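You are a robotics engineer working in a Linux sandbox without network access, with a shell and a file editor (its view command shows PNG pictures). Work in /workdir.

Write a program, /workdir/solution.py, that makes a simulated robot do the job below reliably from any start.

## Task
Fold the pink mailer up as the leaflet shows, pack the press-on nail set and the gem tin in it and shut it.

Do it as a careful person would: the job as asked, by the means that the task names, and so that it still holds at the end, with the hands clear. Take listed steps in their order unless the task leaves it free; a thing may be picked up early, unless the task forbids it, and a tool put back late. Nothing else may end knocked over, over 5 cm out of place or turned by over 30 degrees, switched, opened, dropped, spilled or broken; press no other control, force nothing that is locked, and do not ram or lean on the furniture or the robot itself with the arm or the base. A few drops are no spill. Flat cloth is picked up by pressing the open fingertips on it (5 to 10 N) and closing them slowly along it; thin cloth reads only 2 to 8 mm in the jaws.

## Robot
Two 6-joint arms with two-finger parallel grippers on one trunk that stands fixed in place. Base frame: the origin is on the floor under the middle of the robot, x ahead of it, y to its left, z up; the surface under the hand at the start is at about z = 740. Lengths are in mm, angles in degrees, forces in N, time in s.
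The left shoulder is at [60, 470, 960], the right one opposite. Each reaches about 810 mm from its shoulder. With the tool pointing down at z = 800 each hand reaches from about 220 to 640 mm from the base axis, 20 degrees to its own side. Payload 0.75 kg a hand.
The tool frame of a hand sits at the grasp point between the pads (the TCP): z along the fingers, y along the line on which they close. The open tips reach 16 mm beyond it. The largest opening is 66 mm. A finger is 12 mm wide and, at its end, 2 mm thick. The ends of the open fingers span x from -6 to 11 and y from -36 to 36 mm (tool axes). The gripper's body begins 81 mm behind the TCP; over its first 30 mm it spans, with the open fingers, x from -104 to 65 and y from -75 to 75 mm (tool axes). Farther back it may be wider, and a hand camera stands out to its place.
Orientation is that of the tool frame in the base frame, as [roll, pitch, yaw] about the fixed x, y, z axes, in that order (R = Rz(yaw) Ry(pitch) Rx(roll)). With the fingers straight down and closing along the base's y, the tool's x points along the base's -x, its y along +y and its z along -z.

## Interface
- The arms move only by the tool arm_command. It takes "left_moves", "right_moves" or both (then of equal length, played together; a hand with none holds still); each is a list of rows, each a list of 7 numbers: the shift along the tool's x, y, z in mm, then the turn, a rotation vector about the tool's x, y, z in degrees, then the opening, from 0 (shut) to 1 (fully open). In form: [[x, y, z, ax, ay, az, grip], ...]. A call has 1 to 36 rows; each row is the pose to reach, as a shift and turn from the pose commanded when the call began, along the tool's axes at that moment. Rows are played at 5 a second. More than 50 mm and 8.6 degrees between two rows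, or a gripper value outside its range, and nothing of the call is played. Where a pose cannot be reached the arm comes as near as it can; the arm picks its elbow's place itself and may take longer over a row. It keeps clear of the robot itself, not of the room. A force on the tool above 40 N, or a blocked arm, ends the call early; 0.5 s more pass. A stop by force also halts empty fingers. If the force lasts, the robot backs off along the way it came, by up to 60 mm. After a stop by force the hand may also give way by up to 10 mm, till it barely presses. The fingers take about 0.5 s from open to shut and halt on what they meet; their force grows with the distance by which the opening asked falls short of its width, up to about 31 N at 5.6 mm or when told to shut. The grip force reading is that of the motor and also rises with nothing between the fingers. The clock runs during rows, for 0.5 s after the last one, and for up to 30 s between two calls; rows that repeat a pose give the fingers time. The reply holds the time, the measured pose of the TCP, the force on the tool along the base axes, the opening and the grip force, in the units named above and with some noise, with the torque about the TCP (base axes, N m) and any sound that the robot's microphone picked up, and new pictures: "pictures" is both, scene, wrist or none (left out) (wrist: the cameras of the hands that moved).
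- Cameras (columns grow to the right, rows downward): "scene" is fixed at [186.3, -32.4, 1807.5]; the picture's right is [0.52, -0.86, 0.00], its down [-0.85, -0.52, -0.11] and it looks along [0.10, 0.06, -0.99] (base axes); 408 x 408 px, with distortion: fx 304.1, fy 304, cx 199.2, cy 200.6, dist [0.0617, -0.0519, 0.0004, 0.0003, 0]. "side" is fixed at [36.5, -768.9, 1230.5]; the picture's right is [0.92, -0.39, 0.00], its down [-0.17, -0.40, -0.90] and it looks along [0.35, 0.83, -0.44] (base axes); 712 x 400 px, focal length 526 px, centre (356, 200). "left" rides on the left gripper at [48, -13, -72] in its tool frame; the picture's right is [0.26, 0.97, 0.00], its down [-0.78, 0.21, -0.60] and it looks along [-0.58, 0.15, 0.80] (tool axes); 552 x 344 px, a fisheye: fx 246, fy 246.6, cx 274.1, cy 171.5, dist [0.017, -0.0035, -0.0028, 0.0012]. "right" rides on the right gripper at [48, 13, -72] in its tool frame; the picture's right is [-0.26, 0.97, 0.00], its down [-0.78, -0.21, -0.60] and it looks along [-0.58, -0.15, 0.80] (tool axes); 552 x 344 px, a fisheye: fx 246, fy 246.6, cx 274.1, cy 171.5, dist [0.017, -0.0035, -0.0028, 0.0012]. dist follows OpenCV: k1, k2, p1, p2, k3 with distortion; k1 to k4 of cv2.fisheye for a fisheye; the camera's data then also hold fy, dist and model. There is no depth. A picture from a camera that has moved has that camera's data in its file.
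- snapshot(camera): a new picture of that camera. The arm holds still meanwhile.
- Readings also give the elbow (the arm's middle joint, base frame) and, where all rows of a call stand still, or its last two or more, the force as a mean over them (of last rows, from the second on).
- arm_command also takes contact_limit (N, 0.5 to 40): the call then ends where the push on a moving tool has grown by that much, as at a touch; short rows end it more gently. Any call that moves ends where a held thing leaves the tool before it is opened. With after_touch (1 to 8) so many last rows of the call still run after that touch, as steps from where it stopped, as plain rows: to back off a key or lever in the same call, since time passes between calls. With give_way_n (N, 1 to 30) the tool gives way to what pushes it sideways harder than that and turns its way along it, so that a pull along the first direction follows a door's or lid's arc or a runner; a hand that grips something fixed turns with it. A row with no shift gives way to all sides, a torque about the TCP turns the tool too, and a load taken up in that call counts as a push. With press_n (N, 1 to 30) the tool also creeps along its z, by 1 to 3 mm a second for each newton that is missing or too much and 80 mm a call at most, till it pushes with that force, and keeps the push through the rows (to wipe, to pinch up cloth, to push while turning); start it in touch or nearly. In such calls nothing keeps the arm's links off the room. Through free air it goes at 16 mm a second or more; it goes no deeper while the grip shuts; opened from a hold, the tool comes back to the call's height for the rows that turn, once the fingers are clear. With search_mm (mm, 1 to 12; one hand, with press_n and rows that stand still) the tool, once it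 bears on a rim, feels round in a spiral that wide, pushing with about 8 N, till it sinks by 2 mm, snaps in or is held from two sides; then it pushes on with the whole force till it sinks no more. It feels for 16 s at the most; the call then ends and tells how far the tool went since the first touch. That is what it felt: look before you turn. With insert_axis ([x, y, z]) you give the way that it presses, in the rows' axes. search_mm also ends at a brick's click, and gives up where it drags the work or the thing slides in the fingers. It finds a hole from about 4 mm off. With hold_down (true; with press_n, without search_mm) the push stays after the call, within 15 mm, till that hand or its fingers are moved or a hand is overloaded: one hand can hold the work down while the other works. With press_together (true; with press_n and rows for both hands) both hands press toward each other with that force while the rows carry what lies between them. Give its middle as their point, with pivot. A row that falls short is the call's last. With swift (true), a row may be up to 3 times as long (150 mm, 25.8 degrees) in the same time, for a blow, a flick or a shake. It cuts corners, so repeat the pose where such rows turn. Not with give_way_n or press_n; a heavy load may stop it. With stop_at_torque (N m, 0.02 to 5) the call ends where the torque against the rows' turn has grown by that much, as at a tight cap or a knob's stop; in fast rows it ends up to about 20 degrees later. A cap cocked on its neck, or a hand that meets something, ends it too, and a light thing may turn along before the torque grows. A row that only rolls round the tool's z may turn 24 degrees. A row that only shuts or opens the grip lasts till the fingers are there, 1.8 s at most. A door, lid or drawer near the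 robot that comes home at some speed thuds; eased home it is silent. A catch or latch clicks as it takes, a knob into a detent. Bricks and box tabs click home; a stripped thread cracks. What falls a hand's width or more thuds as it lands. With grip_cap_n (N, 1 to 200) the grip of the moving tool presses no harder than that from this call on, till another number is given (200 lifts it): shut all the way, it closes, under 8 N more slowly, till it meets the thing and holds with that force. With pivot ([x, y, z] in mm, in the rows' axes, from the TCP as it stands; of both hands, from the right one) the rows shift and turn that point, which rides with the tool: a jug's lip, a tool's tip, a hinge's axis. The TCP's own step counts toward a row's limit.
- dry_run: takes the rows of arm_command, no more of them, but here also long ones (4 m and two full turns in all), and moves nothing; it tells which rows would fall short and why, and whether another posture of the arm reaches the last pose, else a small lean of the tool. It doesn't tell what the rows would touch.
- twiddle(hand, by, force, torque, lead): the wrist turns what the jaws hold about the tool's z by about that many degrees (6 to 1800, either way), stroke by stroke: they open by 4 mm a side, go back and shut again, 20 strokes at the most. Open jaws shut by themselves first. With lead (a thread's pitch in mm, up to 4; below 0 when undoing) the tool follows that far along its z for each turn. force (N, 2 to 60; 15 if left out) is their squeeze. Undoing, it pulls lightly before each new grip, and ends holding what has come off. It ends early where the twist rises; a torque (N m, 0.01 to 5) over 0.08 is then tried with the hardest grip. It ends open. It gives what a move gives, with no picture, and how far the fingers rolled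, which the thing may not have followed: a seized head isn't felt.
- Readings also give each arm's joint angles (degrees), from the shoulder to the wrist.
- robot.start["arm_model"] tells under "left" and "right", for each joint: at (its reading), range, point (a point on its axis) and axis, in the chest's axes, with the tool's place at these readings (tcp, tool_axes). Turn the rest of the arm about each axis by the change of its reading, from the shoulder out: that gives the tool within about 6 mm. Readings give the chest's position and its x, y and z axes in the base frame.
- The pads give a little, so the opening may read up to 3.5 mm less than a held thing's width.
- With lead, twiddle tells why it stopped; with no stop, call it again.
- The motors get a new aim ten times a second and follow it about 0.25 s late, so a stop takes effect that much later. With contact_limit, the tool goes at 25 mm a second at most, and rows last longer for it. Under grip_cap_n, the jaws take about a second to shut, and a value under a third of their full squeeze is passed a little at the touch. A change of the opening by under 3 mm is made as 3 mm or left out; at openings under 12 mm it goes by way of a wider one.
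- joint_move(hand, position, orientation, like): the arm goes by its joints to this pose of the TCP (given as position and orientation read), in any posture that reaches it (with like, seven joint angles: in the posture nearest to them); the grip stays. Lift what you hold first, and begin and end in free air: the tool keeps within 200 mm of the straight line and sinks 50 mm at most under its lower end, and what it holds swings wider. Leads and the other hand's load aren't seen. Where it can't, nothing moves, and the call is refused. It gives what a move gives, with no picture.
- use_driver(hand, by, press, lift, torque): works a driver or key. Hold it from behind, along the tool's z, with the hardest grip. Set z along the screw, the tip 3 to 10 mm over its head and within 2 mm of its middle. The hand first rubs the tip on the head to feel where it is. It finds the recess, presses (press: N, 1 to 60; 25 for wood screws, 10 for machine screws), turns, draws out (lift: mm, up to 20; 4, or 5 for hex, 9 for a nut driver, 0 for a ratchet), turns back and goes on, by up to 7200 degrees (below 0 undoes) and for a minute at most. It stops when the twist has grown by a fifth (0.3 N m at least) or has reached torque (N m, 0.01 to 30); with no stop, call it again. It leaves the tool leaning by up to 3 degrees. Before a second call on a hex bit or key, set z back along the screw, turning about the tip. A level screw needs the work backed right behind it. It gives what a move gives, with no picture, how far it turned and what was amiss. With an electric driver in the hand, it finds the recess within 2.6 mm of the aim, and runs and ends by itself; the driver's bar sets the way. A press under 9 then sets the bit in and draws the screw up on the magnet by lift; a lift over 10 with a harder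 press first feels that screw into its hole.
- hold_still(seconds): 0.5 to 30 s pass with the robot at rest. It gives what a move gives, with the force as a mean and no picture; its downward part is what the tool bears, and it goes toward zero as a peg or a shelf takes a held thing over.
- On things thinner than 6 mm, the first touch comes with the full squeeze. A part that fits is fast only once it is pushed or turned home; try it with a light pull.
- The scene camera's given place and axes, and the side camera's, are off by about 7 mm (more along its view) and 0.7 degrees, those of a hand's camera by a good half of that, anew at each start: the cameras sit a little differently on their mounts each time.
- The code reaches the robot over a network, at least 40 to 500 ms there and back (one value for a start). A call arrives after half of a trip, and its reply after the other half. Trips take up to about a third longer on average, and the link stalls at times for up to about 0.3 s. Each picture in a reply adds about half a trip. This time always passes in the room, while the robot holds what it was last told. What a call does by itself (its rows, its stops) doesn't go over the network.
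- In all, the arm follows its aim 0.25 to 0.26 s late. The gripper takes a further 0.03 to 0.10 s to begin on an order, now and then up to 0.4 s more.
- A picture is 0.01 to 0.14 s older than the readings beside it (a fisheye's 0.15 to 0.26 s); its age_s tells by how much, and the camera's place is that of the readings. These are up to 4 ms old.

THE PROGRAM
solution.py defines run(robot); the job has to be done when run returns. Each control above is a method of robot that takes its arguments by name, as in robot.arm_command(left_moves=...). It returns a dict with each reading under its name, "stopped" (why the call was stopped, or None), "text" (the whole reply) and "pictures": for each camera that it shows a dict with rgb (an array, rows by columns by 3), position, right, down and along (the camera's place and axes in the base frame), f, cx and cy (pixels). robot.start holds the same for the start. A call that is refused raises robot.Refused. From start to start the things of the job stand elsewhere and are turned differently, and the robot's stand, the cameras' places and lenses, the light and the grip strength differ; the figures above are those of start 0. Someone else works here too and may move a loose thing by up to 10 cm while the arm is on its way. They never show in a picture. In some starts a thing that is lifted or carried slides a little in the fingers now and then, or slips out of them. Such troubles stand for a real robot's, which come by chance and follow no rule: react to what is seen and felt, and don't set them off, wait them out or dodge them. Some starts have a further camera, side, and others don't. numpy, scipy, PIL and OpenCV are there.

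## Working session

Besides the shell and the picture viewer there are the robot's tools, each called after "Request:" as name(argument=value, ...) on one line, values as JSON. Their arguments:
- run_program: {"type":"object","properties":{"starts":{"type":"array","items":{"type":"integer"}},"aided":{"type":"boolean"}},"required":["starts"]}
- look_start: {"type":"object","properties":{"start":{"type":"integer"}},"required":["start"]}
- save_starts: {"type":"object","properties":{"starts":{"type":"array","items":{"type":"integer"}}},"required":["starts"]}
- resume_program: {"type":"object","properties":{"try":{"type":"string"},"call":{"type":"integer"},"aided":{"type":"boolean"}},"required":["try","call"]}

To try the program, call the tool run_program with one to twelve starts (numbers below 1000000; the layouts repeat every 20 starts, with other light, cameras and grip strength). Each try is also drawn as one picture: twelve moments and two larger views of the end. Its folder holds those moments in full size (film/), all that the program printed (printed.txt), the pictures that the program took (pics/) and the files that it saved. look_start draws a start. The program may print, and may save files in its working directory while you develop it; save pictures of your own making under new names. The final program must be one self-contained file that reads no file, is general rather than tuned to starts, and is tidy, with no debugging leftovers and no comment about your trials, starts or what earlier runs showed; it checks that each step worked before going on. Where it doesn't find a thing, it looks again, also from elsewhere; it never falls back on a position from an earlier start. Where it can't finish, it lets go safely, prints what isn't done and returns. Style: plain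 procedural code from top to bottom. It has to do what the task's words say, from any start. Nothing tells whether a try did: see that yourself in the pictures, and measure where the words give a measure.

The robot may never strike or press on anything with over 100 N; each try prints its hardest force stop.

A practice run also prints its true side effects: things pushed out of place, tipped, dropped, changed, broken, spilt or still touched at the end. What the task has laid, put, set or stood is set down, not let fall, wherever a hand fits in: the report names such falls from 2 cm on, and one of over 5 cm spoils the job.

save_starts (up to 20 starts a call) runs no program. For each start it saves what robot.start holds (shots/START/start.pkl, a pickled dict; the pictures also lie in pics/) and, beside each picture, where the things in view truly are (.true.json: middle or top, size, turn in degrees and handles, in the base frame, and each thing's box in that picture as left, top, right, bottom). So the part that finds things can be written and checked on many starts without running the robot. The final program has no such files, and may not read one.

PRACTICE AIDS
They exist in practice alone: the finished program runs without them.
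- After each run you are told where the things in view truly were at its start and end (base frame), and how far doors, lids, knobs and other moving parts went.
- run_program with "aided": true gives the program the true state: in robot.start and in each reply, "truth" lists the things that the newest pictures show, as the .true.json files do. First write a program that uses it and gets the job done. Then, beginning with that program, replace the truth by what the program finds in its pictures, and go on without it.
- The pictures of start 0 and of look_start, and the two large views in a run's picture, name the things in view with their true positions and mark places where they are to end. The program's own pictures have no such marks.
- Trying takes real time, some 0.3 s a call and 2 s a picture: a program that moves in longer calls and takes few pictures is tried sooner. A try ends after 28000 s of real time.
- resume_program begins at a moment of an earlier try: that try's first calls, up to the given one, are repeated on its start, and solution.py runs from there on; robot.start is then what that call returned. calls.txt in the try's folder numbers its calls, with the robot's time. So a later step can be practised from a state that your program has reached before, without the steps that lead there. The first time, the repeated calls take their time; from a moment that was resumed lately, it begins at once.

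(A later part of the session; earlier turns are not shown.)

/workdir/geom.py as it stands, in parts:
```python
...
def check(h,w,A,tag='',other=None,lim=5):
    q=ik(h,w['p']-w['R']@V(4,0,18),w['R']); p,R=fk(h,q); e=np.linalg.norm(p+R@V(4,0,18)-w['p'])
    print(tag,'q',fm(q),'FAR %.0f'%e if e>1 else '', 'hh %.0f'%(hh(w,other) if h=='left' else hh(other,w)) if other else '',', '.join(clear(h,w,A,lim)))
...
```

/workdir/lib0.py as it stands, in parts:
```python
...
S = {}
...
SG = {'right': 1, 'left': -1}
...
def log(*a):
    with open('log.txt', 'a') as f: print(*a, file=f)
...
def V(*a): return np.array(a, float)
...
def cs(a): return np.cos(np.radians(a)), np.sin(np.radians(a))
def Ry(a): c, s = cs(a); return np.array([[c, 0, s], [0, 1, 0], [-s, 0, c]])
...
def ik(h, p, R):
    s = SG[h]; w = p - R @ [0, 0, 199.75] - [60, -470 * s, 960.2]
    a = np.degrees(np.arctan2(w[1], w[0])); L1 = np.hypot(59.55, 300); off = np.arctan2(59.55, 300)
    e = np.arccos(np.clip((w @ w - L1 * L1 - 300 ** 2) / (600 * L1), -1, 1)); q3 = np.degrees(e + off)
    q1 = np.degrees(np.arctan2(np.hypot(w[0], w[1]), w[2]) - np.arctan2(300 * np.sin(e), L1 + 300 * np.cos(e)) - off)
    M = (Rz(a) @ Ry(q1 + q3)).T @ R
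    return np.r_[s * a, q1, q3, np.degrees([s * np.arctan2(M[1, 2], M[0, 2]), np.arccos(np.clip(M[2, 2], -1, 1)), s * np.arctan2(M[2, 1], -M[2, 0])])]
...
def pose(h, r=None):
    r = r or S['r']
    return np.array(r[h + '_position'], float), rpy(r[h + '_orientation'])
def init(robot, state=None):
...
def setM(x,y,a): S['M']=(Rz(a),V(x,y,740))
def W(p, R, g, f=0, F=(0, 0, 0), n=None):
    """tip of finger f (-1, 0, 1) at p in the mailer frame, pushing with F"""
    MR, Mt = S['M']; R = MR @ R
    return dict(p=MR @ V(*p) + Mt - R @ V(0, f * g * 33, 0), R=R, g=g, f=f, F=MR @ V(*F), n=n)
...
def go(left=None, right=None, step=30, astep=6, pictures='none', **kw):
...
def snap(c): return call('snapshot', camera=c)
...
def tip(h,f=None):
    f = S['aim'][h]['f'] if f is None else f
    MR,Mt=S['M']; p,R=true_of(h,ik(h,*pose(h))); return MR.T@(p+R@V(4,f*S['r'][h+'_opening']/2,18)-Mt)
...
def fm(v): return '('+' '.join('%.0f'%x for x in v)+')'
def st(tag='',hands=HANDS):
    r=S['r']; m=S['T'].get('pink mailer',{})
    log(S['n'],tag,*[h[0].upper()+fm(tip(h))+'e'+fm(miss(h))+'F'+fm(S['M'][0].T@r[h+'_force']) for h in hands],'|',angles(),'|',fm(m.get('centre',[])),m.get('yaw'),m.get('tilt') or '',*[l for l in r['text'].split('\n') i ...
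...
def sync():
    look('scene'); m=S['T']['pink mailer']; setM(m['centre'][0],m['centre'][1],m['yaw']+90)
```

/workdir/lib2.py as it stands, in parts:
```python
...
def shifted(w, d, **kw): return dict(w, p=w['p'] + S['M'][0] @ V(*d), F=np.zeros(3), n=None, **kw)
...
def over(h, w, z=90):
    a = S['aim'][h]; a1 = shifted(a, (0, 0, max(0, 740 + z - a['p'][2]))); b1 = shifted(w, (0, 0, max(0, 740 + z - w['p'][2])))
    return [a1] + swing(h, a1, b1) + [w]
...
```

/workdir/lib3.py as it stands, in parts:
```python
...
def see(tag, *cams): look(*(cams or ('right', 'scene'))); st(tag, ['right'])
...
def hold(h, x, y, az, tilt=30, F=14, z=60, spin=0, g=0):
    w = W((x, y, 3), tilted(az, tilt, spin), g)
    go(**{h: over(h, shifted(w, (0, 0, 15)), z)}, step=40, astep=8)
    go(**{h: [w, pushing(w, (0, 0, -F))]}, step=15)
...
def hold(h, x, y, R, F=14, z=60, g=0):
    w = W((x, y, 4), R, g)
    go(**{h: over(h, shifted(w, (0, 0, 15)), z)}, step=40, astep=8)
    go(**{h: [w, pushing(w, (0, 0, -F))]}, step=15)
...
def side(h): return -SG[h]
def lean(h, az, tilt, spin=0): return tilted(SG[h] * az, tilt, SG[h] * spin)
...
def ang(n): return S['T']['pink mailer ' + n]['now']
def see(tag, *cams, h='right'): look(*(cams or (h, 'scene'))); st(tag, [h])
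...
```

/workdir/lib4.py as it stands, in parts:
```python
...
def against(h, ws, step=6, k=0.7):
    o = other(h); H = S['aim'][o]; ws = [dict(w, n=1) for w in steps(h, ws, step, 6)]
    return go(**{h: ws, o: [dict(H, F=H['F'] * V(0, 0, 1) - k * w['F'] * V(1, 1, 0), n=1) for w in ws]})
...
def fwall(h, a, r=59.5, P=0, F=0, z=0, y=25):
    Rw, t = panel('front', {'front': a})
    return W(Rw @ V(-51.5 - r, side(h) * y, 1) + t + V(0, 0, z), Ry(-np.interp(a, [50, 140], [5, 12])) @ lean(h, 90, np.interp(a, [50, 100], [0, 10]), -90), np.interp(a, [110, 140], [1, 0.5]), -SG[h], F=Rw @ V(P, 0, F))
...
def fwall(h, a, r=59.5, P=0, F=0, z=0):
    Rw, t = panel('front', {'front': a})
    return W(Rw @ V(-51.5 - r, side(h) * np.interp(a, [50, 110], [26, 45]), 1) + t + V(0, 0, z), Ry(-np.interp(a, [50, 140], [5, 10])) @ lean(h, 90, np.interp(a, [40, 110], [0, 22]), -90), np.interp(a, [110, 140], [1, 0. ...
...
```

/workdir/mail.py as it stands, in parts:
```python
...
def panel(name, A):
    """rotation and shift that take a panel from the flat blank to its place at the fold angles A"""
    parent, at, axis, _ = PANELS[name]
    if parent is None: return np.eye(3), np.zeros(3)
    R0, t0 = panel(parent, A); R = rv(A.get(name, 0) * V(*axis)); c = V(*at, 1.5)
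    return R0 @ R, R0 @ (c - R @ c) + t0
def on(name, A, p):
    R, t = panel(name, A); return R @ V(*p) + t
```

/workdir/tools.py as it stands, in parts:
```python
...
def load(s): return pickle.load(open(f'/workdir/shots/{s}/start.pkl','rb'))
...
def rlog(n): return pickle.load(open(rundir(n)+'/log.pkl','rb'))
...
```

View /workdir/start0/pics/000_side.png

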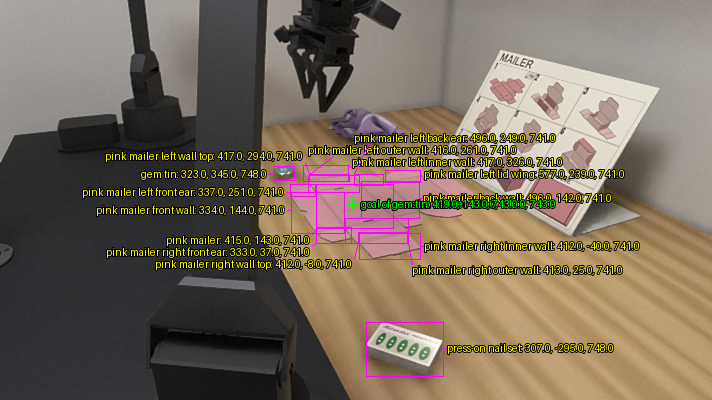

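```bash
cd /workdir && cat geom.py vw.py tools.py; ls runs; cat shots/18/pics/000_scene.true.json | python -c "
import json,sys
d=json.load(sys.stdin)
for t in (d if isinstance(d,list) else d.get('things',d)): print(t)
" | cut -c1-330
```

```text
exec(open('/workdir/lib0.py').read()); exec(open('/workdir/mail.py').read())
import cv2
def boxpts(x,y,z,d=6):
    g=[np.linspace(a,b,max(2,int((b-a)/d)+1)) for a,b in (x,y,z)]
    P=np.stack(np.meshgrid(*g,indexing='ij'),-1).reshape(-1,3)
    return P[(np.isin(P[:,0],x))|(np.isin(P[:,1],y))|(np.isin(P[:,2],z))]
def fingerpts():
    o=[]
    for z in np.r_[np.arange(18,-10,-3),np.arange(-12,-72,-5)]:
        x0=np.interp(-z,[-18,45,72],[-1,-32,-30]); x1=np.interp(-z,[-18,45,72],[9,27,22]); t=np.interp(-z,[-18,30,50,72],[4,22,27,30])
        o.append(boxpts((x0,x1),(0,t),(z,z+1e-3),5))
    P=np.vstack(o); 
    k=[]
    for z in np.unique(P[:,2].round(1)):
        Q=P[P[:,2].round(1)==z]; k.append(Q[(Q[:,0]==Q[:,0].min())|(Q[:,0]==Q[:,0].max())|(Q[:,1]==0)|(Q[:,1]==Q[:,1].max())])
    return np.unique(np.vstack(k).round(1),axis=0)
FP=fingerpts()
BODY={'rail':boxpts((-30,20),(-77,77),(-96,-70)),'d405':boxpts((-104,-30),(-21,21),(-125,-86)),'motor':boxpts((-30,30),(-25,25),(-200,-96),10)}
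def handpts(h,p,R,g):
    """p: point between the tips"""
    tcp=p-R@V(4,0,18); o=dict(BODY); o['eye']=boxpts((20,62),tuple(SG[h]*13+np.array([-14,14.])),(-87,-66))
    for f in (1,-1):
        P=FP*[1,f,1]+[0,f*g*33,0]; o['tip%+d'%f]=P[P[:,2]>8]; o['fin%+d'%f]=P[P[:,2]<=8]
    return {k:v@R.T+tcp for k,v in o.items()}
def polyd(P,poly):
    a=np.array(poly,float); b=np.roll(a,-1,0); e=b-a; w=P[:,None]-a[None]
    t=np.clip((w*e).sum(-1)/(e*e).sum(-1),0,1); d=np.linalg.norm(w-t[...,None]*e,axis=-1).min(1)
    c=((a[:,1]>P[:,None,1])!=(b[:,1]>P[:,None,1]))&(P[:,None,0]<a[:,0]+(P[:,None,1]-a[:,1])*e[:,0]/np.where(e[:,1]==0,1e-9,e[:,1]))
    return np.where(c.sum(1)%2==1,0,d)
def pname(n): return n if isinstance(n,str) else n[0]+'RL'[n[1]>0]
def clear(h,w,A,lim=6):
    MR,Mt=S['M']; H=handpts(h,w['p'],w['R'],w['g']); out=[]
    for k,P in H.items():
        z=P[:,2].min()-740
        if z<lim and k[:3]!='tip' and k[:3]!='fin' or z<-1.5: out.append('%s/table %.0f'%(k,z))
        d=np.hypot(np.maximum(P[:,0]-184,0),np.maximum(P[:,2]-833,0)).min()
        if d<15: out.append('%s/stand %.0f'%(k,d))
        Q=(P-Mt)@MR
        for n in PANELS:
            R,t=panel(n,A); L=(Q-t)@R-[0,0,1.5]; m=abs(L[:,2])<lim+2
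            if m.any():
                d=np.hypot(polyd(L[m,:2],PANELS[n][3]),np.maximum(abs(L[m,2])-1.5,0)).min()
                if d<lim: out.append('%s/%s %.0f'%(k,pname(n),d))
    return out
def hh(wl,wr):
    from scipy.spatial import cKDTree
    a=np.vstack(list(handpts('left',wl['p'],wl['R'],wl['g']).values())); b=np.vstack(list(handpts('right',wr['p'],wr['R'],wr['g']).values()))
    return cKDTree(a).query(b)[0].min()
def check(h,w,A,tag='',other=None,lim=5):
    q=ik(h,w['p']-w['R']@V(4,0,18),w['R']); p,R=fk(h,q); e=np.linalg.norm(p+R@V(4,0,18)-w['p'])
    print(tag,'q',fm(q),'FAR %.0f'%e if e>1 else '', 'hh %.0f'%(hh(w,other) if h=='left' else hh(other,w)) if other else '',', '.join(clear(h,w,A,lim)))
def draw(items,A,size=330,span=520):
    """three views"""
    MR,Mt=S['M']; ims=[]
    for ax,c in (((1,0),(0,20)),((1,2),(0,120)),((0,2),(20,120))):
        im=np.full((size,size,3),255,np.uint8); k=size/span
        def px(P): return np.c_[size/2+(P[:,ax[0]]-c[0])*k*(-1 if ax[0]==1 else 1),size/2-(P[:,ax[1]]-c[1])*k].round().astype(np.int32)
        for h,w in items:
            for n,P in handpts(h,w['p'],w['R'],w['g']).items(): cv2.polylines(im,[cv2.convexHull(px((P-Mt)@MR))],True,(0,0,200) if h=='left' else (0,120,0),1)
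        for n in PANELS:
            R,t=panel(n,A); P=np.c_[np.array(PANELS[n][3]),np.full(len(PANELS[n][3]),1.5)]@R.T+t; cv2.polylines(im,[px(P)],True,(230,60,140),1)
        ims.append(im)
    return np.hstack(ims)
import sys; from tools import *
def crop(p,c,half,size):
    uv=project(p,np.array(c,float)); d=np.linalg.norm(np.array(c)-p['position']); h=half*p['f']/d
    Mx=np.array([[2*h/size,0,uv[0]-h],[0,2*h/size,uv[1]-h*0.75]])
    return cv2.warpAffine(p['rgb'],Mx,(size,int(size*0.75)),flags=cv2.INTER_CUBIC|cv2.WARP_INVERSE_MAP)
if __name__=='__main__':
    n=int(sys.argv[1]); cams=sys.argv[2].split(','); lo,hi=map(int,sys.argv[3].split('-')); cols=int(sys.argv[4]) if len(sys.argv)>4 else 3
    L=rlog(n); ims=[]
    for i,c,p in pics(n,cams):
        k=L[i][1]['n']
        if lo<=k<=hi:
            t=L[i][1]['M'][1]
            im=crop(p,t+[0,0,50],170 if c=='side' else 230,400) if c in('side','scene') else cv2.resize(p['rgb'],(400,249),interpolation=cv2.INTER_AREA)
            ims.append(lab(im,'%d %s'%(k,c)))
    sheet(ims,cols,'v/a.png')
import pickle, json, numpy as np, cv2
from PIL import Image
def load(s): return pickle.load(open(f'/workdir/shots/{s}/start.pkl','rb'))
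def truth(s):
    import glob
    T={}
    for f in glob.glob(f'/workdir/shots/{s}/pics/*.true.json'):
        for t in json.load(open(f))['things']: T[t['name']]=t
    return T
def project(p, X):
    X=np.asarray(X,float); R=np.array([p['right'],p['down'],p['along']]); q=(X-np.array(p['position']))@R.T
    fx=p['f']; fy=p.get('fy',fx); m=p.get('model')
    if m=='fisheye':
        r=np.hypot(q[...,0],q[...,1]); th=np.arctan2(r,q[...,2]); k=p['dist']; t2=th*th
        s=th*(1+t2*(k[0]+t2*(k[1]+t2*(k[2]+t2*k[3]))))/np.maximum(r,1e-9)
        x,y=q[...,0]*s,q[...,1]*s
    else:
        x,y=q[...,0]/q[...,2],q[...,1]/q[...,2]
        if m=='radial':
            k1,k2,p1,p2,k3=p['dist']; r2=x*x+y*y; g=1+r2*(k1+r2*(k2+r2*k3))
            x,y=x*g+2*p1*x*y+p2*(r2+2*x*x), y*g+p1*(r2+2*y*y)+2*p2*x*y
    return np.stack([fx*x+p['cx'],fy*y+p['cy']],-1)
def rays(p,uv):
    uv=np.asarray(uv,float); fx=p['f']; fy=p.get('fy',fx); m=p.get('model')
    x=(uv[...,0]-p['cx'])/fx; y=(uv[...,1]-p['cy'])/fy
    if m=='fisheye':
        d=np.hypot(x,y); th=d.copy(); k=p['dist']
        for _ in range(8): t2=th*th; th=d/(1+t2*(k[0]+t2*(k[1]+t2*(k[2]+t2*k[3]))))
        s=np.sin(th)/np.maximum(d,1e-9); v=np.stack([x*s,y*s,np.cos(th)],-1)
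    else:
        if m=='radial':
            k1,k2,p1,p2,k3=p['dist']; x0,y0=x,y
            for _ in range(8):
                r2=x*x+y*y; g=1+r2*(k1+r2*(k2+r2*k3))
                x,y=(x0-2*p1*x*y-p2*(r2+2*x*x))/g,(y0-p1*(r2+2*y*y)-2*p2*x*y)/g
        v=np.stack([x,y,np.ones_like(x)],-1); v/=np.linalg.norm(v,axis=-1,keepdims=True)
    return v@np.array([p['right'],p['down'],p['along']])
def onplane(p,uv,z=740):
    d=rays(p,uv); o=np.array(p['position']); return o+d*((z-o[2])/d[...,2])[...,None]
def rect(p,xr,yr,z=742,res=1.0,M=None):
    xs=np.arange(xr[1],xr[0],-res); ys=np.arange(yr[1],yr[0],-res)
    X=np.stack(list(np.meshgrid(xs,ys,indexing='ij'))+[np.full((len(xs),len(ys)),z,float)],-1)
    if M is not None: X=X@M[0].T+M[1]
    uv=project(p,X).astype(np.float32)
    return cv2.remap(p['rgb'],uv[...,0],uv[...,1],cv2.INTER_CUBIC)
def mframe(T):
    m=T['pink mailer']; a=np.radians(m['yaw']+90)
    if 'pink mailer left inner wall' in T and 'pink mailer right inner wall' in T:
        v=np.array(T['pink mailer left inner wall']['handles'][0])-np.array(T['pink mailer right inner wall']['handles'][0]); a=np.arctan2(v[1],v[0])-np.pi/2
    return np.array([[np.cos(a),-np.sin(a),0],[np.sin(a),np.cos(a),0],[0,0,1]]), np.array([m['centre'][0],m['centre'][1],0.])
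def sheet(ims,cols,fn,scale=1):
    ims=[cv2.resize(i,None,fx=scale,fy=scale,interpolation=cv2.INTER_CUBIC if scale>1 else cv2.INTER_AREA) if scale!=1 else i for i in ims]
    h=max(i.shape[0] for i in ims); w=max(i.shape[1] for i in ims); rows=(len(ims)+cols-1)//cols
    o=np.zeros((rows*h,cols*w,3),np.uint8)
    for k,i in enumerate(ims): o[k//cols*h:k//cols*h+i.shape[0],k%cols*w:k%cols*w+i.shape[1]]=i[...,:3]
    Image.fromarray(o).save(fn)
import glob
def rundir(n): return glob.glob('/workdir/runs/%03d_*'%n)[0]
def rlog(n): return pickle.load(open(rundir(n)+'/log.pkl','rb'))
def pics(n,cams=None):
    return [(i,c,p) for i,(tag,cmd,r) in enumerate(rlog(n)) for c,p in r.get('pictures',{}).items() if cams is None or c in cams]
def lab(im,t):
    im=np.ascontiguousarray(im).copy(); cv2.putText(im,str(t),(4,16),0,0.55,(0,0,0),3); cv2.putText(im,str(t),(4,16),0,0.55,(255,255,0),1); return im
002_start0
003_start18
004_start18
005_start18
006_start18
007_start18
008_start18
009_start18
010_start18
011_start18
012_start18
013_start18
014_start18
015_start18
016_start18
017_start18
018_start18
019_start18
020_start18
021_start18
022_start18
023_start18
024_start18
025_start18
026_start18
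027_start18
028_start18
029_start18
030_start18
{'name': 'pink mailer', 'centre': [347.0, 48.0, 741.0], 'size': [176.0, 103.0, 3.0], 'yaw': -82.0, 'tilt': 0, 'foot_top_z': [740.0, 743.0], 'box': [168, 175, 235, 222]}
{'name': 'press-on nail set', 'centre': [299.0, -318.0, 748.0], 'size': [88.0, 54.0, 17.0], 'yaw': -120.0, 'tilt': 0, 'foot_top_z': [740.0, 757.0], 'box': [295, 246, 333, 284]}
{'name': 'pink mailer inside', 'top': [351.0, 49.0, 743.0], 'size': [132.0, 76.0], 'yaw': -82.0}
{'name': 'gem tin', 'centre': [313.0, 308.0, 748.0], 'size': [48.0, 48.0, 17.0], 'yaw': -62.0, 'tilt': 0, 'foot_top_z': [740.0, 757.0], 'box': [111, 164, 127, 180]}
{'name': 'pink mailer right inner wall', 'centre': [373.0, -133.0, 741.0], 'handles': [[376.0, -154.0, 741.0]], 'moves': 'turns', 'axis': [-0.99, -0.14, 0.0], 'pivot': [369.0, -104.0, 741.0], 'now': -0.0, 'shut_open': [90.0, 0.0], 'box': [247, 197, 274, 232]}
{'name': 'pink mailer right wall top', 'centre': [369.0, -101.0, 741.0], 'moves': 'turns', 'axis': [-0.99, -0.14, 0.0], 'pivot': [368.0, -98.0, 741.0], 'now': -0.0, 'shut_open': [90.0, 0.0], 'box': [245, 197, 255, 228]}
{'name': 'pink mailer right outer wall', 'centre': [364.0, -69.0, 741.0], 'moves': 'turns', 'axis': [-0.99, -0.14, 0.0], 'pivot': [360.0, -39.0, 741.0], 'now': -0.0, 'shut_open': [90.0, 0.0], 'box': [225, 191, 254, 229]}
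{'name': 'pink mailer right front ear', 'centre': [284.0, -70.0, 741.0], 'handles': [[290.0, -86.0, 741.0]], 'moves': 'turns', 'axis': [-0.99, -0.14, 0.0], 'pivot': [278.0, -48.0, 741.0], 'now': -0.0, 'shut_open': [90.0, 0.0], 'box': [219, 223, 239, 243]}
{'name': 'pink mailer right back ear', 'centre': [441.0, -47.0, 741.0], 'handles': [[440.0, -64.0, 741.0]], 'moves': 'turns', 'axis': [-0.99, -0.14, 0.0], 'pivot': [440.0, -24.0, 741.0], 'now': 0.0, 'shut_open': [90.0, 0.0], 'box': [234, 174, 252, 193]}
{'name': 'pink mailer left wall top', 'centre': [325.0, 197.0, 741.0], 'moves': 'turns', 'axis': [0.99, 0.14, 0.0], 'pivot': [326.0, 194.0, 741.0], 'now': -0.0, 'shut_open': [90.0, 0.0], 'box': [148, 170, 160, 199]}
{'name': 'pink mailer left inner wall', 'centre': [321.0, 229.0, 741.0], 'handles': [[318.0, 250.0, 741.0]], 'moves': 'turns', 'axis': [0.99, 0.14, 0.0], 'pivot': [325.0, 201.0, 741.0], 'now': -0.0, 'shut_open': [90.0, 0.0], 'box': [130, 166, 158, 199]}
{'name': 'pink mailer left outer wall', 'centre': [330.0, 165.0, 741.0], 'moves': 'turns', 'axis': [0.99, 0.14, 0.0], 'pivot': [334.0, 136.0, 741.0], 'now': -0.0, 'shut_open': [90.0, 0.0], 'box': [148, 169, 178, 205]}
{'name': 'pink mailer left back ear', 'centre': [410.0, 166.0, 741.0], 'handles': [[404.0, 182.0, 741.0]], 'moves': 'turns', 'axis': [0.99, 0.14, 0.0], 'pivot': [416.0, 144.0, 741.0], 'now': 0.0, 'shut_open': [90.0, 0.0], 'box': [166, 158, 185, 175]}
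{'name': 'pink mailer right lid wing', 'centre': [520.0, -26.0, 741.0], 'handles': [[533.0, -45.0, 741.0]], 'moves': 'turns', 'axis': [-0.99, -0.14, 0.0], 'pivot': [515.0, -5.0, 741.0], 'now': 0.0, 'shut_open': [90.0, 0.0], 'box': [236, 146, 257, 172]}
{'name': 'pink mailer left front ear', 'centre': [253.0, 143.0, 741.0], 'handles': [[254.0, 160.0, 741.0]], 'moves': 'turns', 'axis': [0.99, 0.14, 0.0], 'pivot': [254.0, 120.0, 741.0], 'now': -0.0, 'shut_open': [90.0, 0.0], 'box': [149, 203, 169, 223]}
{'name': 'pink mailer left lid wing', 'centre': [492.0, 169.0, 741.0], 'handles': [[499.0, 190.0, 741.0]], 'moves': 'turns', 'axis': [0.99, 0.14, 0.0], 'pivot': [493.0, 147.0, 741.0], 'now': 0.0, 'shut_open': [90.0, 0.0], 'box': [177, 134, 197, 159]}
```

```bash
cd /workdir && cat > e26.py <<'EOF'
def main(robot):
    init(robot,(29,34)); h='left'; sync()
    def e(z,out=0,P=0,U=0): return W((-51.5-np.sqrt(59.5**2-z*z)-out,26,z),Ry(-5)@lean(h,90,0,-90),1,1,F=(P,0,U))
    go(**{h: over(h, e(15,7), 30)}, step=40, astep=8)
    go(**{h: [e(-1,7)]}, step=4); z0=tip(h)[2]; P=12
    against(h,[dict(e(z0-0.5,0,P),n=7),dict(e(z0+3,0,P,3),n=8),dict(e(z0+10,0,P,3),n=7)],k=0.5); see('z10',h,h=h)
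    against(h,[dict(e(z0+18,0,9,2),n=6)],k=0.5); see('z18',h,h=h)
    against(h,[dict(e(z0+30,0,6,1),n=5)],k=0.5); see('z30',h,h=h)
    if ang('front wall')<20: return
    against(h,[fwall(h,45,58,3,3),fwall(h,56,54,0,3),fwall(h,62,50,0,3),fwall(h,75,45,0,3.5),fwall(h,90,44,0,3.5)],6,k=0.5); see('f90',h=h)
    against(h,[fwall(h,a,44,0,3.5) for a in range(100,147,8)]+[fwall(h,146,44,0,4)],6,k=0.5); see('f146',h,'scene','side',h=h)
    against(h,[fwall(h,152,44,0,7)],6,k=0.5); see('f152',h,h=h)
    against(h,[fwall(h,a,44) for a in range(136,60,-10)]+[fwall(h,62,80)],15); see('rest',h=h)
EOF
./mk e26.py
```

```text
(no output)
```

Request:
resume_program(try="029_start18", call=34, aided=true)

```text
start 18: the program ran to its end; ended at 91 s after 10 calls; force stops 0; side effects: order box is still touched; picture: runs/031_start18/film.png
truly, at the start (base frame, mm): pink mailer middle [347.0, 48.0, 741.0], turned -82.0 degrees; press-on nail set middle [299.0, -318.0, 748.0], turned -120.0 degrees; pink mailer inside top [351.0, 49.0, 743.0], turned -82.0 degrees; gem tin middle [313.0, 308.0, 748.0], turned -62.0 degrees; pink mailer right inner wall middle [373.0, -133.0, 741.0], turned to -0.0 degrees (shut 90.0, open 0.0); pink mailer right wall top middle [369.0, -101.0, 741.0], turned to -0.0 degrees (shut 90.0, open 0.0); pink mailer right outer wall middle [364.0, -69.0, 741.0], turned to -0.0 degrees (shut 90.0, open 0.0); pink mailer right front ear middle [284.0, -70.0, 741.0], turned to -0.0 degrees (shut 90.0, open 0.0); pink mailer right back ear middle [441.0, -47.0, 741.0], turned to 0.0 degrees (shut 90.0, open 0.0); pink mailer left wall top middle [325.0, 197.0, 741.0], turned to -0.0 degrees (shut 90.0, open 0.0); pink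 mailer left inner wall middle [321.0, 229.0, 741.0], turned to -0.0 degrees (shut 90.0, open 0.0); pink mailer left outer wall middle [330.0, 165.0, 741.0], turned to -0.0 degrees (shut 90.0, open 0.0); pink mailer left back ear middle [410.0, 166.0, 741.0], turned to 0.0 degrees (shut 90.0, open 0.0); pink mailer right lid wing middle [520.0, -26.0, 741.0], turned to 0.0 degrees (shut 90.0, open 0.0); pink mailer left front ear middle [253.0, 143.0, 741.0], turned to -0.0 degrees (shut 90.0, open 0.0); pink mailer left lid wing middle [492.0, 169.0, 741.0], turned to 0.0 degrees (shut 90.0, open 0.0)
truly, at the end (base frame, mm): pink mailer middle [382.0, -14.0, 741.0], turned -97.0 degrees; press-on nail set middle [299.0, -318.0, 748.0], turned -120.0 degrees; pink mailer inside top [385.0, -14.0, 743.0], turned -97.0 degrees; gem tin middle [313.0, 308.0, 748.0], turned -62.0 degrees; pink mailer front wall middle [301.0, -4.0, 742.0], turned to 0.1 degrees (shut 90.0, open 0.0); pink mailer back wall middle [462.0, -23.0, 742.0], turned to 0.0 degrees (shut 90.0, open 0.0); pink mailer right outer wall middle [368.0, -131.0, 742.0], turned to 0.0 degrees (shut 90.0, open 0.0); pink mailer right back ear middle [448.0, -130.0, 742.0], turned to 0.0 degrees (shut 90.0, open 0.0); pink mailer left front ear middle [315.0, 102.0, 742.0], turned to 0.0 degrees (shut 90.0, open 0.0); pink mailer left outer wall middle [395.0, 103.0, 742.0], turned to 0.0 degrees (shut 90.0, open 0.0); pink mailer right wall top middle [364.0, -164.0, 742.0], turned to -0.0 degrees (shut 90.0, open 0.0); pink mailer right front ear middle [290.0, -111.0, 742.0], turned to 0.0 degrees (shut 90.0, open 0.0); pink mailer left wall top middle [399.0, 136.0, 742.0], turned to -0.0 degrees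 (shut 90.0, open 0.0); pink mailer lid middle [541.0, -33.0, 742.0], turned to 0.0 degrees (shut 90.0, open 0.0); pink mailer right inner wall middle [360.0, -195.0, 742.0], turned to -0.0 degrees (shut 90.0, open 0.0); pink mailer right lid wing middle [529.0, -130.0, 742.0], turned to 0.0 degrees (shut 90.0, open 0.0)
truly, parts that move: pink mailer right inner wall turns from 90 (shut) to 0 (open) degrees: -0 at the start, -0 to -0 on the way, -0 at the end; pink mailer right wall top turns from 90 (shut) to 0 (open) degrees: -0 at the start, -0 to -0 on the way, -0 at the end; pink mailer right outer wall turns from 90 (shut) to 0 (open) degrees: -0 at the start, -0 to -0 on the way, 0 at the end; pink mailer right front ear turns from 90 (shut) to 0 (open) degrees: -0 at the start, -0 to -0 on the way, 0 at the end; pink mailer right back ear turns from 90 (shut) to 0 (open) degrees: 0 at the start, 0 to 0 on the way, 0 at the end; pink mailer left wall top turns from 90 (shut) to 0 (open) degrees: -0 at the start, -0 to -0 on the way, -0 at the end; pink mailer left inner wall turns from 90 (shut) to 0 (open) degrees: -0 at the start, -0 to -0 on the way, -0 at the end; pink mailer left outer wall turns from 90 (shut) to 0 (open) degrees: -0 at the start, -0 to -0 on the way, 0 at the end
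```

```bash
cd /workdir && cat runs/031*/log.txt | cut -c1-170
```

```text
WARN 35 right [  42.8   42.9   93.1   49.    30.4 -176.6]
WARN 37 right [  42.8   42.9   93.1   49.    30.4 -176.6]
WARN 38 right [  42.8   42.9   93.1   49.    30.4 -176.6]
40 z10 L(-109 27 7)e(2 1 -3)F(-8 -7 -8) | fw=6 | (381 -14 741) -96.0 
WARN 40 right [  42.8   42.9   93.1   49.    30.4 -176.6]
42 z18 L(-107 28 13)e(1 2 -5)F(-9 -1 -8) | fw=12 | (381 -14 742) -97.0 
WARN 42 right [  42.8   42.9   93.1   49.    30.4 -176.6]
44 z30 L(-82 36 31)e(21 11 1)F(1 0 -6) |  | (382 -14 741) -97.0 
```

```bash
cd /workdir && python vw.py 31 left 40-46 3
```

```text
(no output)
```

View /workdir/v/a.png

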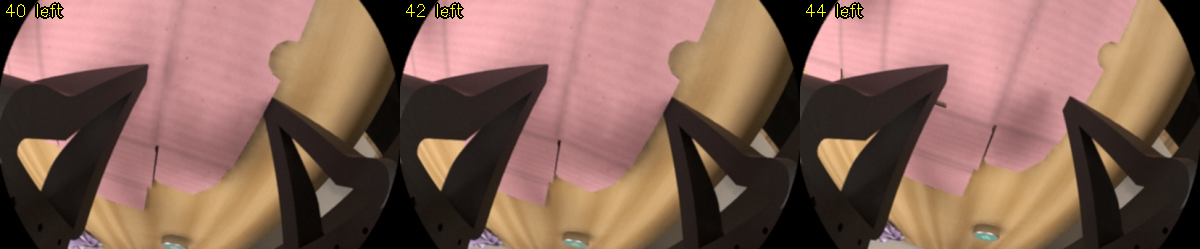

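```bash
cd /workdir && cat > lib5.py <<'EOF'
def hinged(x0, a, p):
    """point p of the blank turned by a about the cross crease at x0 (positive lifts the lid's end)"""
    c = V(x0, 0, 1.5); return Ry(-a) @ (V(*p) - c) + c
def lever(h, a, out=0, P=0, dz=0, U=0):
    return W(hinged(51.5, -a, (-111 - out, side(h) * 30, 1)) + V(0, 0, dz), Ry(-5) @ lean(h, 90, np.interp(a, [10, 45], [0, 10]), -90), 1, -SG[h], F=Ry(a) @ V(P, 0, U))
def wing(h, b, a=0, gap=0, F=0, y=112, t=55):
    """shut fingers under the lid's wing; b: back crease, a: front crease"""
    p = hinged(-51.5, a, on('lid', {'back': b}, (170, side(h) * y, -np.interp(a + b, [30, 90], [20, 8]) - gap)))
    return W(p, lean(h, 90, t, 90), 0, F=Ry(-a - b) @ V(0, 0, F))
def fpush(h, a, r=44, P=0, F=0, y=None):
    Rw, t = panel('front', {'front': a})
    p = Rw @ V(-111, side(h) * (y or np.interp(a, [50, 110], [30, 45])), 0) + t; T = np.interp(a, [50, 140], [12, 10])
    d = (59.5 - r) * (V(cs(T)[1], 0, -cs(T)[0]) if a < 90 - T else Rw[:, 0])
    return W(p + d, Ry(-T) @ lean(h, 90, np.interp(a, [40, 110], [0, 22]), -90), np.interp(a, [110, 140], [1, 0.6]), -SG[h], F=Rw @ V(P, 0, F))
EOF
sed -i 's/lib4.py/lib4.py lib5.py/' mk
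cat > p1.py <<'EOF'
from geom import *
for f in '2345': exec(open('lib%s.py'%f).read())
setM(385,-15,-5)
M0=S['M']
def tiltM(x0,a):
    c=V(x0,0,1.5); R=Ry(-a); S['M']=(M0[0]@R, M0[0]@(c-R@c)+M0[1])
H=W((78,-30,3),lean('right',90,28,0),0)
for a in (0,15,30,48):
    S['M']=M0; w=lever('left',a); tiltM(51.5,-a); check('left',w,{'back':a},'lever%d'%a,H); check('right',H,{'back':a},'  hold')
S['M']=M0
H=W((-78,30,3),lean('left',90,25,180),0)
for a in (0,15,30,45):
    S['M']=M0; w=wing('right',20,a); tiltM(-51.5,a); check('right',w,{'back':20,'front':a},'wing%d'%a,H); check('left',H,{'back':20,'front':a},'  hold')
S['M']=M0
H=W((-15,25,3),Ry(-15)@lean('left',90,22,180),0)
for b in (20,60,90,105):
    w=wing('right',b); check('right',w,{'back':b,'front':20},'wing%d'%b,H); check('left',H,{'back':b,'front':20},'  hold')
H=W((30,-32,3),lean('right',90,33,180),0)
for a in (20,40,60,90,120,143):
    check('left',fpush('left',a),{'back':55,'front':a},'f%d'%a,H); check('right',H,{'back':55,'front':a},'  hold')
EOF
python p1.py
```

```text
lever0 q (62 45 80 -5 53 151)  hh 67 tip+1/front 0, tip-1/floor 4
  hold q (39 49 78 33 38 20)   tip+1/back 0, tip-1/back 0
lever15 q (62 40 80 -4 56 149)  hh 71 tip+1/front 0
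  hold q (39 49 78 33 38 20)   tip+1/back 0, tip-1/back 0
lever30 q (59 36 80 -1 57 144)  hh 73 tip+1/front 0
  hold q (39 49 78 33 38 20)   tip+1/back 0, tip-1/back 0
lever48 q (55 34 75 3 60 138)  hh 59 tip+1/front 0
  hold q (39 49 78 33 38 20)   tip+1/back 0, tip-1/back 0
wing0 q (18 53 80 75 51 -120)  hh 225 fin+1/wingR 0, fin-1/wingR 0
  hold q (55 38 99 35 28 -160)   tip+1/front 0, tip-1/front 0
wing15 q (19 43 86 73 52 -116)  hh 219 tip+1/wingR 4, fin+1/wingR 0, fin-1/wingR 0
  hold q (55 38 99 35 28 -160)   tip+1/front 0, tip-1/front 0
wing30 q (20 33 93 71 52 -112)  hh 215 tip+1/wingR 2, fin+1/wingR 0, fin-1/wingR 2
  hold q (55 38 99 35 28 -160)   tip+1/front 0, tip-1/front 0
wing45 q (23 22 102 71 50 -109)  hh 189 tip+1/wingR 1, fin+1/wingR 0, fin-1/wingR 4
  hold q (55 38 99 35 28 -160)   tip+1/front 0, tip-1/front 0
wing20 q (18 53 80 75 51 -120)  hh 194 fin+1/wingR 0, fin-1/wingR 0
  hold q (55 41 93 10 20 -142)   tip+1/floor 0, tip-1/floor 0, fin-1/floor 5
wing60 q (20 37 95 75 50 -118)  hh 176 tip+1/wingR 1, fin+1/wingR 0, fin-1/wingR 3
  hold q (55 41 93 10 20 -142)   tip+1/floor 0, tip-1/floor 0, fin-1/floor 5
wing90 q (24 26 109 81 46 -123)  hh 128 tip+1/wingR 1, fin+1/wingR 0
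  hold q (55 41 93 10 20 -142)   tip+1/floor 0, tip-1/floor 0, fin-1/floor 5
wing105 q (27 23 116 86 44 -127)  hh 110 tip+1/wingR 1, fin+1/wingR 0
  hold q (55 41 93 10 20 -142)   eye/lid 4, eye/wingL 4, tip+1/floor 0, tip-1/floor 0, fin-1/floor 5
f20 q (64 42 84 -14 49 158)  hh 32 fin+1/front 0
  hold q (42 42 94 52 28 -176)   eye/wingR 3, tip+1/floor 0, tip-1/floor 0
f40 q (63 41 82 -13 51 156)  hh 29 tip+1/front 4, fin+1/front 0
  hold q (42 42 94 52 28 -176)   eye/wingR 3, tip+1/floor 0, tip-1/floor 0
f60 q (60 38 86 -8 45 150)  hh 33 tip+1/front 2, fin+1/front 0
  hold q (42 42 94 52 28 -176)   eye/wingR 3, tip+1/floor 0, tip-1/floor 0
f90 q (54 35 90 4 35 135)  hh 38 tip+1/front 0, fin+1/front 2
  hold q (42 42 94 52 28 -176)   eye/wingR 3, tip+1/floor 0, tip-1/floor 0
f120 q (50 36 92 17 30 120)  hh 47 tip+1/front 0, fin+1/front 5
  hold q (42 42 94 52 28 -176)   eye/wingR 3, tip+1/floor 0, tip-1/floor 0
f143 q (49 38 91 18 30 118)  hh 41 tip+1/front 0
  hold q (42 42 94 52 28 -176)   eye/wingR 3, tip+1/floor 0, fin+1/front 1, fin+1/fearR 5, tip-1/floor 0
```

```bash
cd /workdir && cat >> lib5.py <<'EOF'
def unhold(h, out=(0, 0, 0), up=60):
    a = S['aim'][h]; go(**{h: [dict(shifted(a, (0, 0, 0)), n=4), shifted(a, (0, 0, 15)), shifted(a, V(0, 0, up) + out)]}, step=20)
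def away(h, x=0, y=200, z=120, tilt=20):
    go(**{h: over(h, W((x, side(h) * y, z), lean(h, 90, tilt), 0), z)}, step=45, astep=8)
EOF
cat > e27.py <<'EOF'
def main(robot):
    init(robot,(29,34)); unhold('right')
    hold('right',78,-30,lean('right',90,28,0),F=22); sync(); st('hold'); h='left'; P=8
    go(**{h: over(h, lever(h,0,7,0,14), 30)}, step=40, astep=8)
    go(**{h: [lever(h,0,7,0,-2)]}, step=4); z0=tip(h)[2]-1
    against(h,[dict(lever(h,0,0,P,z0-0.5),n=6),dict(lever(h,0,0,P,z0+4,2),n=9),dict(lever(h,5,0,P,z0,2),n=5)],k=0.5); see('l5',h=h)
    against(h,[lever(h,a,0,P,z0,1.5) for a in range(8,30,3)],9,k=0.5); see('l29',h=h)
    against(h,[lever(h,a,0,P,z0,1.5) for a in range(32,51,3)],9,k=0.5); see('l50',h,'side',h=h)
    against(h,[lever(h,44,0,2),lever(h,36,0,0),lever(h,28,20)],12,k=0.5); see('left',h=h)
    unhold('right',(0,-120,40)); sync(); st('free')
    b=ang('back wall')
    hold('left',-78,30,lean('left',90,25,180),F=20); st('hold'); h='right'
    go(right=over(h,wing(h,b,y=165,gap=4),70),step=40,astep=8); go(right=[wing(h,b,gap=4)],step=15); see('under')
    go(right=[wing(h,b,a,F=1) for a in range(4,49,4)],step=20); see('w48',h,'scene','side')
    go(right=[wing(h,b,a) for a in range(40,-1,-8)],step=25); see('back'); go(right=[wing(h,b,y=165)]); unhold('left',(0,60,20)); sync(); st('free')
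EOF
./mk e27.py
```

```text
(no output)
```

Request:
resume_program(try="029_start18", call=34, aided=true)

```text
start 18: the program ran to its end; ended at 155 s after 39 calls; force stops 2, the hardest at 40 N; side effects: none; picture: runs/032_start18/film.png
truly, at the start (base frame, mm): pink mailer middle [347.0, 48.0, 741.0], turned -82.0 degrees; press-on nail set middle [299.0, -318.0, 748.0], turned -120.0 degrees; pink mailer inside top [351.0, 49.0, 743.0], turned -82.0 degrees; gem tin middle [313.0, 308.0, 748.0], turned -62.0 degrees; pink mailer right inner wall middle [373.0, -133.0, 741.0], turned to -0.0 degrees (shut 90.0, open 0.0); pink mailer right wall top middle [369.0, -101.0, 741.0], turned to -0.0 degrees (shut 90.0, open 0.0); pink mailer right outer wall middle [364.0, -69.0, 741.0], turned to -0.0 degrees (shut 90.0, open 0.0); pink mailer right front ear middle [284.0, -70.0, 741.0], turned to -0.0 degrees (shut 90.0, open 0.0); pink mailer right back ear middle [441.0, -47.0, 741.0], turned to 0.0 degrees (shut 90.0, open 0.0); pink mailer left wall top middle [325.0, 197.0, 741.0], turned to -0.0 degrees (shut 90.0, open 0.0); pink mailer left inner wall middle [321.0, 229.0, 741.0], turned to -0.0 degrees (shut 90.0, open 0.0); pink mailer left outer wall middle [330.0, 165.0, 741.0], turned to -0.0 degrees (shut 90.0, open 0.0); pink mailer left back ear middle [410.0, 166.0, 741.0], turned to 0.0 degrees (shut 90.0, open 0.0); pink mailer right lid wing middle [520.0, -26.0, 741.0], turned to 0.0 degrees (shut 90.0, open 0.0); pink mailer left front ear middle [253.0, 143.0, 741.0], turned to -0.0 degrees (shut 90.0, open 0.0); pink mailer left lid wing middle [492.0, 169.0, 741.0], turned to 0.0 degrees (shut 90.0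, open 0.0)
truly, at the end (base frame, mm): pink mailer middle [381.0, -11.0, 742.0], turned -96.0 degrees; press-on nail set middle [299.0, -318.0, 748.0], turned -120.0 degrees; pink mailer inside top [385.0, -12.0, 743.0], turned -96.0 degrees; gem tin middle [313.0, 308.0, 748.0], turned -62.0 degrees; pink mailer right lid wing middle [531.0, -126.0, 741.0], turned to 0.0 degrees (shut 90.0, open 0.0); pink mailer left front ear middle [313.0, 104.0, 742.0], turned to 0.0 degrees (shut 90.0, open 0.0); pink mailer right back ear middle [449.0, -127.0, 742.0], turned to 0.1 degrees (shut 90.0, open 0.0); pink mailer left outer wall middle [394.0, 106.0, 742.0], turned to 0.0 degrees (shut 90.0, open 0.0); pink mailer front wall middle [301.0, -3.0, 742.0], turned to 0.0 degrees (shut 90.0, open 0.0); pink mailer left wall top middle [397.0, 139.0, 742.0], turned to -0.0 degrees (shut 90.0, open 0.0); pink mailer left inner wall middle [400.0, 170.0, 742.0], turned to -0.0 degrees (shut 90.0, open 0.0); pink mailer lid middle [541.0, -28.0, 741.0], turned to 0.0 degrees (shut 90.0, open 0.0); pink mailer right wall top middle [366.0, -161.0, 742.0], turned to -0.0 degrees (shut 90.0, open 0.0); pink mailer right inner wall middle [362.0, -193.0, 742.0], turned to -0.0 degrees (shut 90.0, open 0.0); pink mailer tuck flap middle [616.0, -36.0, 742.0], turned to 0.0 degrees (shut 90.0, open 0.0); pink mailer right outer wall middle [369.0, -129.0, 742.0], turned to 0.2 degrees (shut 90.0, open 0.0)
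truly, parts that move: pink mailer right inner wall turns from 90 (shut) to 0 (open) degrees: -0 at the start, -0 to -0 on the way, -0 at the end; pink mailer right wall top turns from 90 (shut) to 0 (open) degrees: -0 at the start, -0 to -0 on the way, -0 at the end; pink mailer right outer wall turns from 90 (shut) to 0 (open) degrees: -0 at the start, -0 to 0.6 on the way, 0.2 at the end; pink mailer right front ear turns from 90 (shut) to 0 (open) degrees: -0 at the start, -0 to -0 on the way, 0 at the end; pink mailer right back ear turns from 90 (shut) to 0 (open) degrees: 0 at the start, 0 to 0.1 on the way, 0.1 at the end; pink mailer left wall top turns from 90 (shut) to 0 (open) degrees: -0 at the start, -0 to -0 on the way, -0 at the end; pink mailer left inner wall turns from 90 (shut) to 0 (open) degrees: -0 at the start, -0 to -0 on the way, -0 at the end; pink mailer left outer wall turns from 90 (shut) to 0 (open) degrees: -0 at the start, -0 to 0.5 on the way, 0 at the end
```

```bash
cd /workdir && cat runs/032*/log.txt | grep -v WARN | cut -c1-170
```

```text
39 hold L(-49 79 85)e(-1 3 0)F(2 -3 -3) R(81 -35 3)e(5 -2 -1)F(-5 -8 23) |  | (381 -13 742) -96.0 
45 l5 L(-109 30 12)e(1 0 -3)F(-3 -6 -7) | bw=3 | (382 -13 745) -96.0 3
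48 l29 L(-73 43 74)e(18 14 -5)F(-0 -2 -5) |  | (381 -13 742) -96.0 
51 l50 L(-39 41 122)e(15 12 -3)F(-8 8 -0) |  | (381 -13 742) -96.0 
54 left L(-110 32 84)e(-0 2 -3)F(8 -10 -4) |  | (381 -13 742) -96.0 
56 free L(-111 33 84)e(-0 3 -2)F(5 -8 -3) R(76 -154 101)e(1 -2 -3)F(7 7 -3) |  | (382 -13 742) -96.0 
59 hold L(-78 32 3)e(-0 2 -1)F(2 -3 21) R(75 -156 102)e(-0 -3 -2)F(4 3 -2) |  | (382 -13 742) -96.0 
STOPPED 60 stopped in row 21 (right hand): the force on the tool passed its limit at 40 N (the readin []
STOPPED 61 stopped in row 4 (right hand): the force on the tool passed its limit at 40 N (the reading []
63 under R(198 -150 3)e(0 0 0)F(3 2 -1) |  | (382 -13 742) -96.0 
67 w48 R(107 -115 152)e(-3 -3 -2)F(9 4 -4) |  | (382 -12 742) -96.0 
70 back R(183 -109 6)e(13 3 26)F(-4 -2 16) |  | (382 -12 742) -96.0 
73 free L(-80 90 82)e(-4 2 -2)F(6 -7 -4) R(169 -149 4)e(-3 18 23)F(7 9 6) |  | (381 -11 742) -96.0 
```

```bash
cd /workdir && cat > p2.py <<'EOF'
import sys
from geom import *
for f in '2345': exec(open('lib%s.py'%f).read())
from tools import rlog
np.set_printoptions(precision=2)
n,h,lo,hi=int(sys.argv[1]),sys.argv[2],int(sys.argv[3]),int(sys.argv[4])
for tag,s,r in rlog(n):
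    if tag=='arm_command' and lo<=s['n']<=hi:
        S.update(s); S['r']=r
        q=ik(h,*pose(h)); qc=ik(h,*s['cmd'][h]); qa=s['q'][h]
        print(s['n'],'aim',fm(qa),'meas-aim',q-qa,'cmd-meas',qc-q,'lag',s['lag'][h].round(1),'tip',tip(h).round(1))
EOF
python p2.py 32 left 39 54; python p2.py 31 left 35 44
```

```text
40 aim (64 42 83 -7 53 151) meas-aim [ -3.02  -7.36   8.4    4.34  -8.19 -95.48] cmd-meas [ 0.14  0.37 -0.3   0.65 -0.12 -0.59] lag [ 1.   1.  -0.6 -1.  -1.   1. ] tip [-79.8  65.8  41.9]
41 aim (64 42 83 -7 53 151) meas-aim [ 0.04 -0.12  0.17 -0.51  0.15  0.19] cmd-meas [ 0.25  0.47 -0.27  0.26 -0.4   0.11] lag [ 1.   1.  -0.6 -1.  -1.   1. ] tip [-117.6   31.7   15.2]
42 aim (64 44 83 -7 51 151) meas-aim [ 0.05 -0.14 -0.05 -0.52  0.15  0.16] cmd-meas [ 0.23  0.49  0.05  0.27 -0.4   0.14] lag [ 0.9  1.  -0.3 -1.  -1.   1. ] tip [-116.9   30.4    0.3]
43 aim (63 43 81 -7 53 150) meas-aim [ 0.1   0.4  -0.19 -0.73 -0.14  0.29] cmd-meas [-2.64 -1.6  -0.63 -0.28 -0.43 -0.47] lag [-0.9 -1.  -1.  -0.4  1.  -1. ] tip [-109.1   30.4   11.6]
46 aim (60 36 81 -3 56 144) meas-aim [-2.07  0.36  0.3  -1.15 -0.71  0.21] cmd-meas [-0.39 -1.08 -0.56  0.52  0.07 -0.44] lag [-1.  -1.  -0.4  1.   1.  -1. ] tip [-73.2  42.7  74.1]
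49 aim (55 34 75 1 60 138) meas-aim [-1.7   0.08  0.37 -0.87 -0.71  0.04] cmd-meas [-0.37  0.49 -0.6   0.34  0.19 -0.37] lag [-1.   0.5 -1.   1.   1.  -1. ] tip [-38.7  41.3 121.9]
52 aim (62 33 84 -3 56 146) meas-aim [ 0.    0.1   0.37 -0.44 -0.12  0.16] cmd-meas [ 0.3  -0.95  0.23  0.19 -0.13  0.14] lag [ 1. -1.  1. -1. -1.  1.] tip [-110.    32.5   83.9]
36 aim (64 43 81 -7 54 151) meas-aim [ -3.15  -7.56   8.89   4.32  -8.58 -96.15] cmd-meas [ 0.2   0.32 -0.27  0.65 -0.01  0.05] lag [ 1.   1.  -0.6 -1.  -1.   1. ] tip [-77.   63.2  41.7]
37 aim (64 43 81 -7 54 151) meas-aim [-0.07 -0.17  0.19 -0.52 -0.2   0.1 ] cmd-meas [ 0.37  0.52 -0.29  0.27 -0.05  0.2 ] lag [ 1.   1.  -0.6 -1.  -1.   1. ] tip [-114.2   27.2   15.5]
38 aim (64 45 82 -7 52 152) meas-aim [-0.12 -0.21  0.12 -0.56 -0.29  0.24] cmd-meas [0.42 0.56 0.25 0.31 0.04 0.06] lag [ 1.   1.   0.5 -1.  -1.   1. ] tip [-115.2   26.4    0.2]
39 aim (63 44 80 -7 53 151) meas-aim [-0.04  0.41 -0.2  -0.51 -0.04  0.11] cmd-meas [-3.63 -1.89 -0.92 -0.96 -0.9  -0.25] lag [-0.9 -1.  -1.  -0.5  1.  -1. ] tip [-108.6   27.     7.3]
41 aim (63 43 80 -7 55 150) meas-aim [ 0.    0.49  0.11 -0.58 -0.32  0.4 ] cmd-meas [-2.85 -1.77 -1.01 -0.51 -0.34 -0.57] lag [-1.  -1.  -1.  -0.3  1.  -1. ] tip [-107.4   27.9   13.3]
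43 aim (63 43 78 -7 57 150) meas-aim [-2.19  0.   -0.23 -1.2  -0.46  0.57] cmd-meas [ 0.19 -1.1  -0.45  0.53  0.09 -0.78] lag [-1.  -1.  -1.   0.1  1.  -1. ] tip [-81.8  35.9  30.8]
```

```bash
cd /workdir && cat > e28.py <<'EOF'
def main(robot):
    init(robot,(32,39)); h='left'
    for t,P,U,y,n in ((5,8,1.5,30,2),(5,12,1.5,30,2),(12,8,1.5,30,2),(0,8,1.5,30,2),(5,8,1.5,30,6)):
        def e(z,out=0,P=0,U=0): a=np.degrees(np.arcsin(z/162.5)); return W((51.5-np.sqrt(162.5**2-z*z)-out,y,z),Ry(-t)@lean(h,90,0,-90),1,1,F=Ry(a)@V(P,0,U))
        go(**{h: over(h, e(15,7), 30)}, step=40, astep=8)
        go(**{h: [e(-1,7)]}, step=4); z0=tip(h)[2]; out=[]
        against(h,[dict(e(z0-0.5,0,P),n=6)],k=0.5); out.append((tip(h),))
        for z,k in ((4,9),(9,n),(14,n),(19,n),(24,n),(29,n)):
            against(h,[dict(e(z0+z,0,P,U),n=k)],k=0.5); snap('left'); b,f=ang('back wall'),ang('front wall'); out.append((tip(h),'edge %.1f'%(103*cs(b)[1]+59.5*cs(b+f)[1]),b,f))
            if z>10 and b<0.5: break
        log(t,P,U,n,'z0 %.1f'%z0,S['n'],S['T']['pink mailer']['centre'],S['T']['pink mailer']['yaw'])
        for o in out: log('   ',*o)
        against(h,[e(15),e(15,12)]); snap('left'); log('rest',ang('back wall'))
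EOF
./mk e28.py
```

```text
(no output)
```

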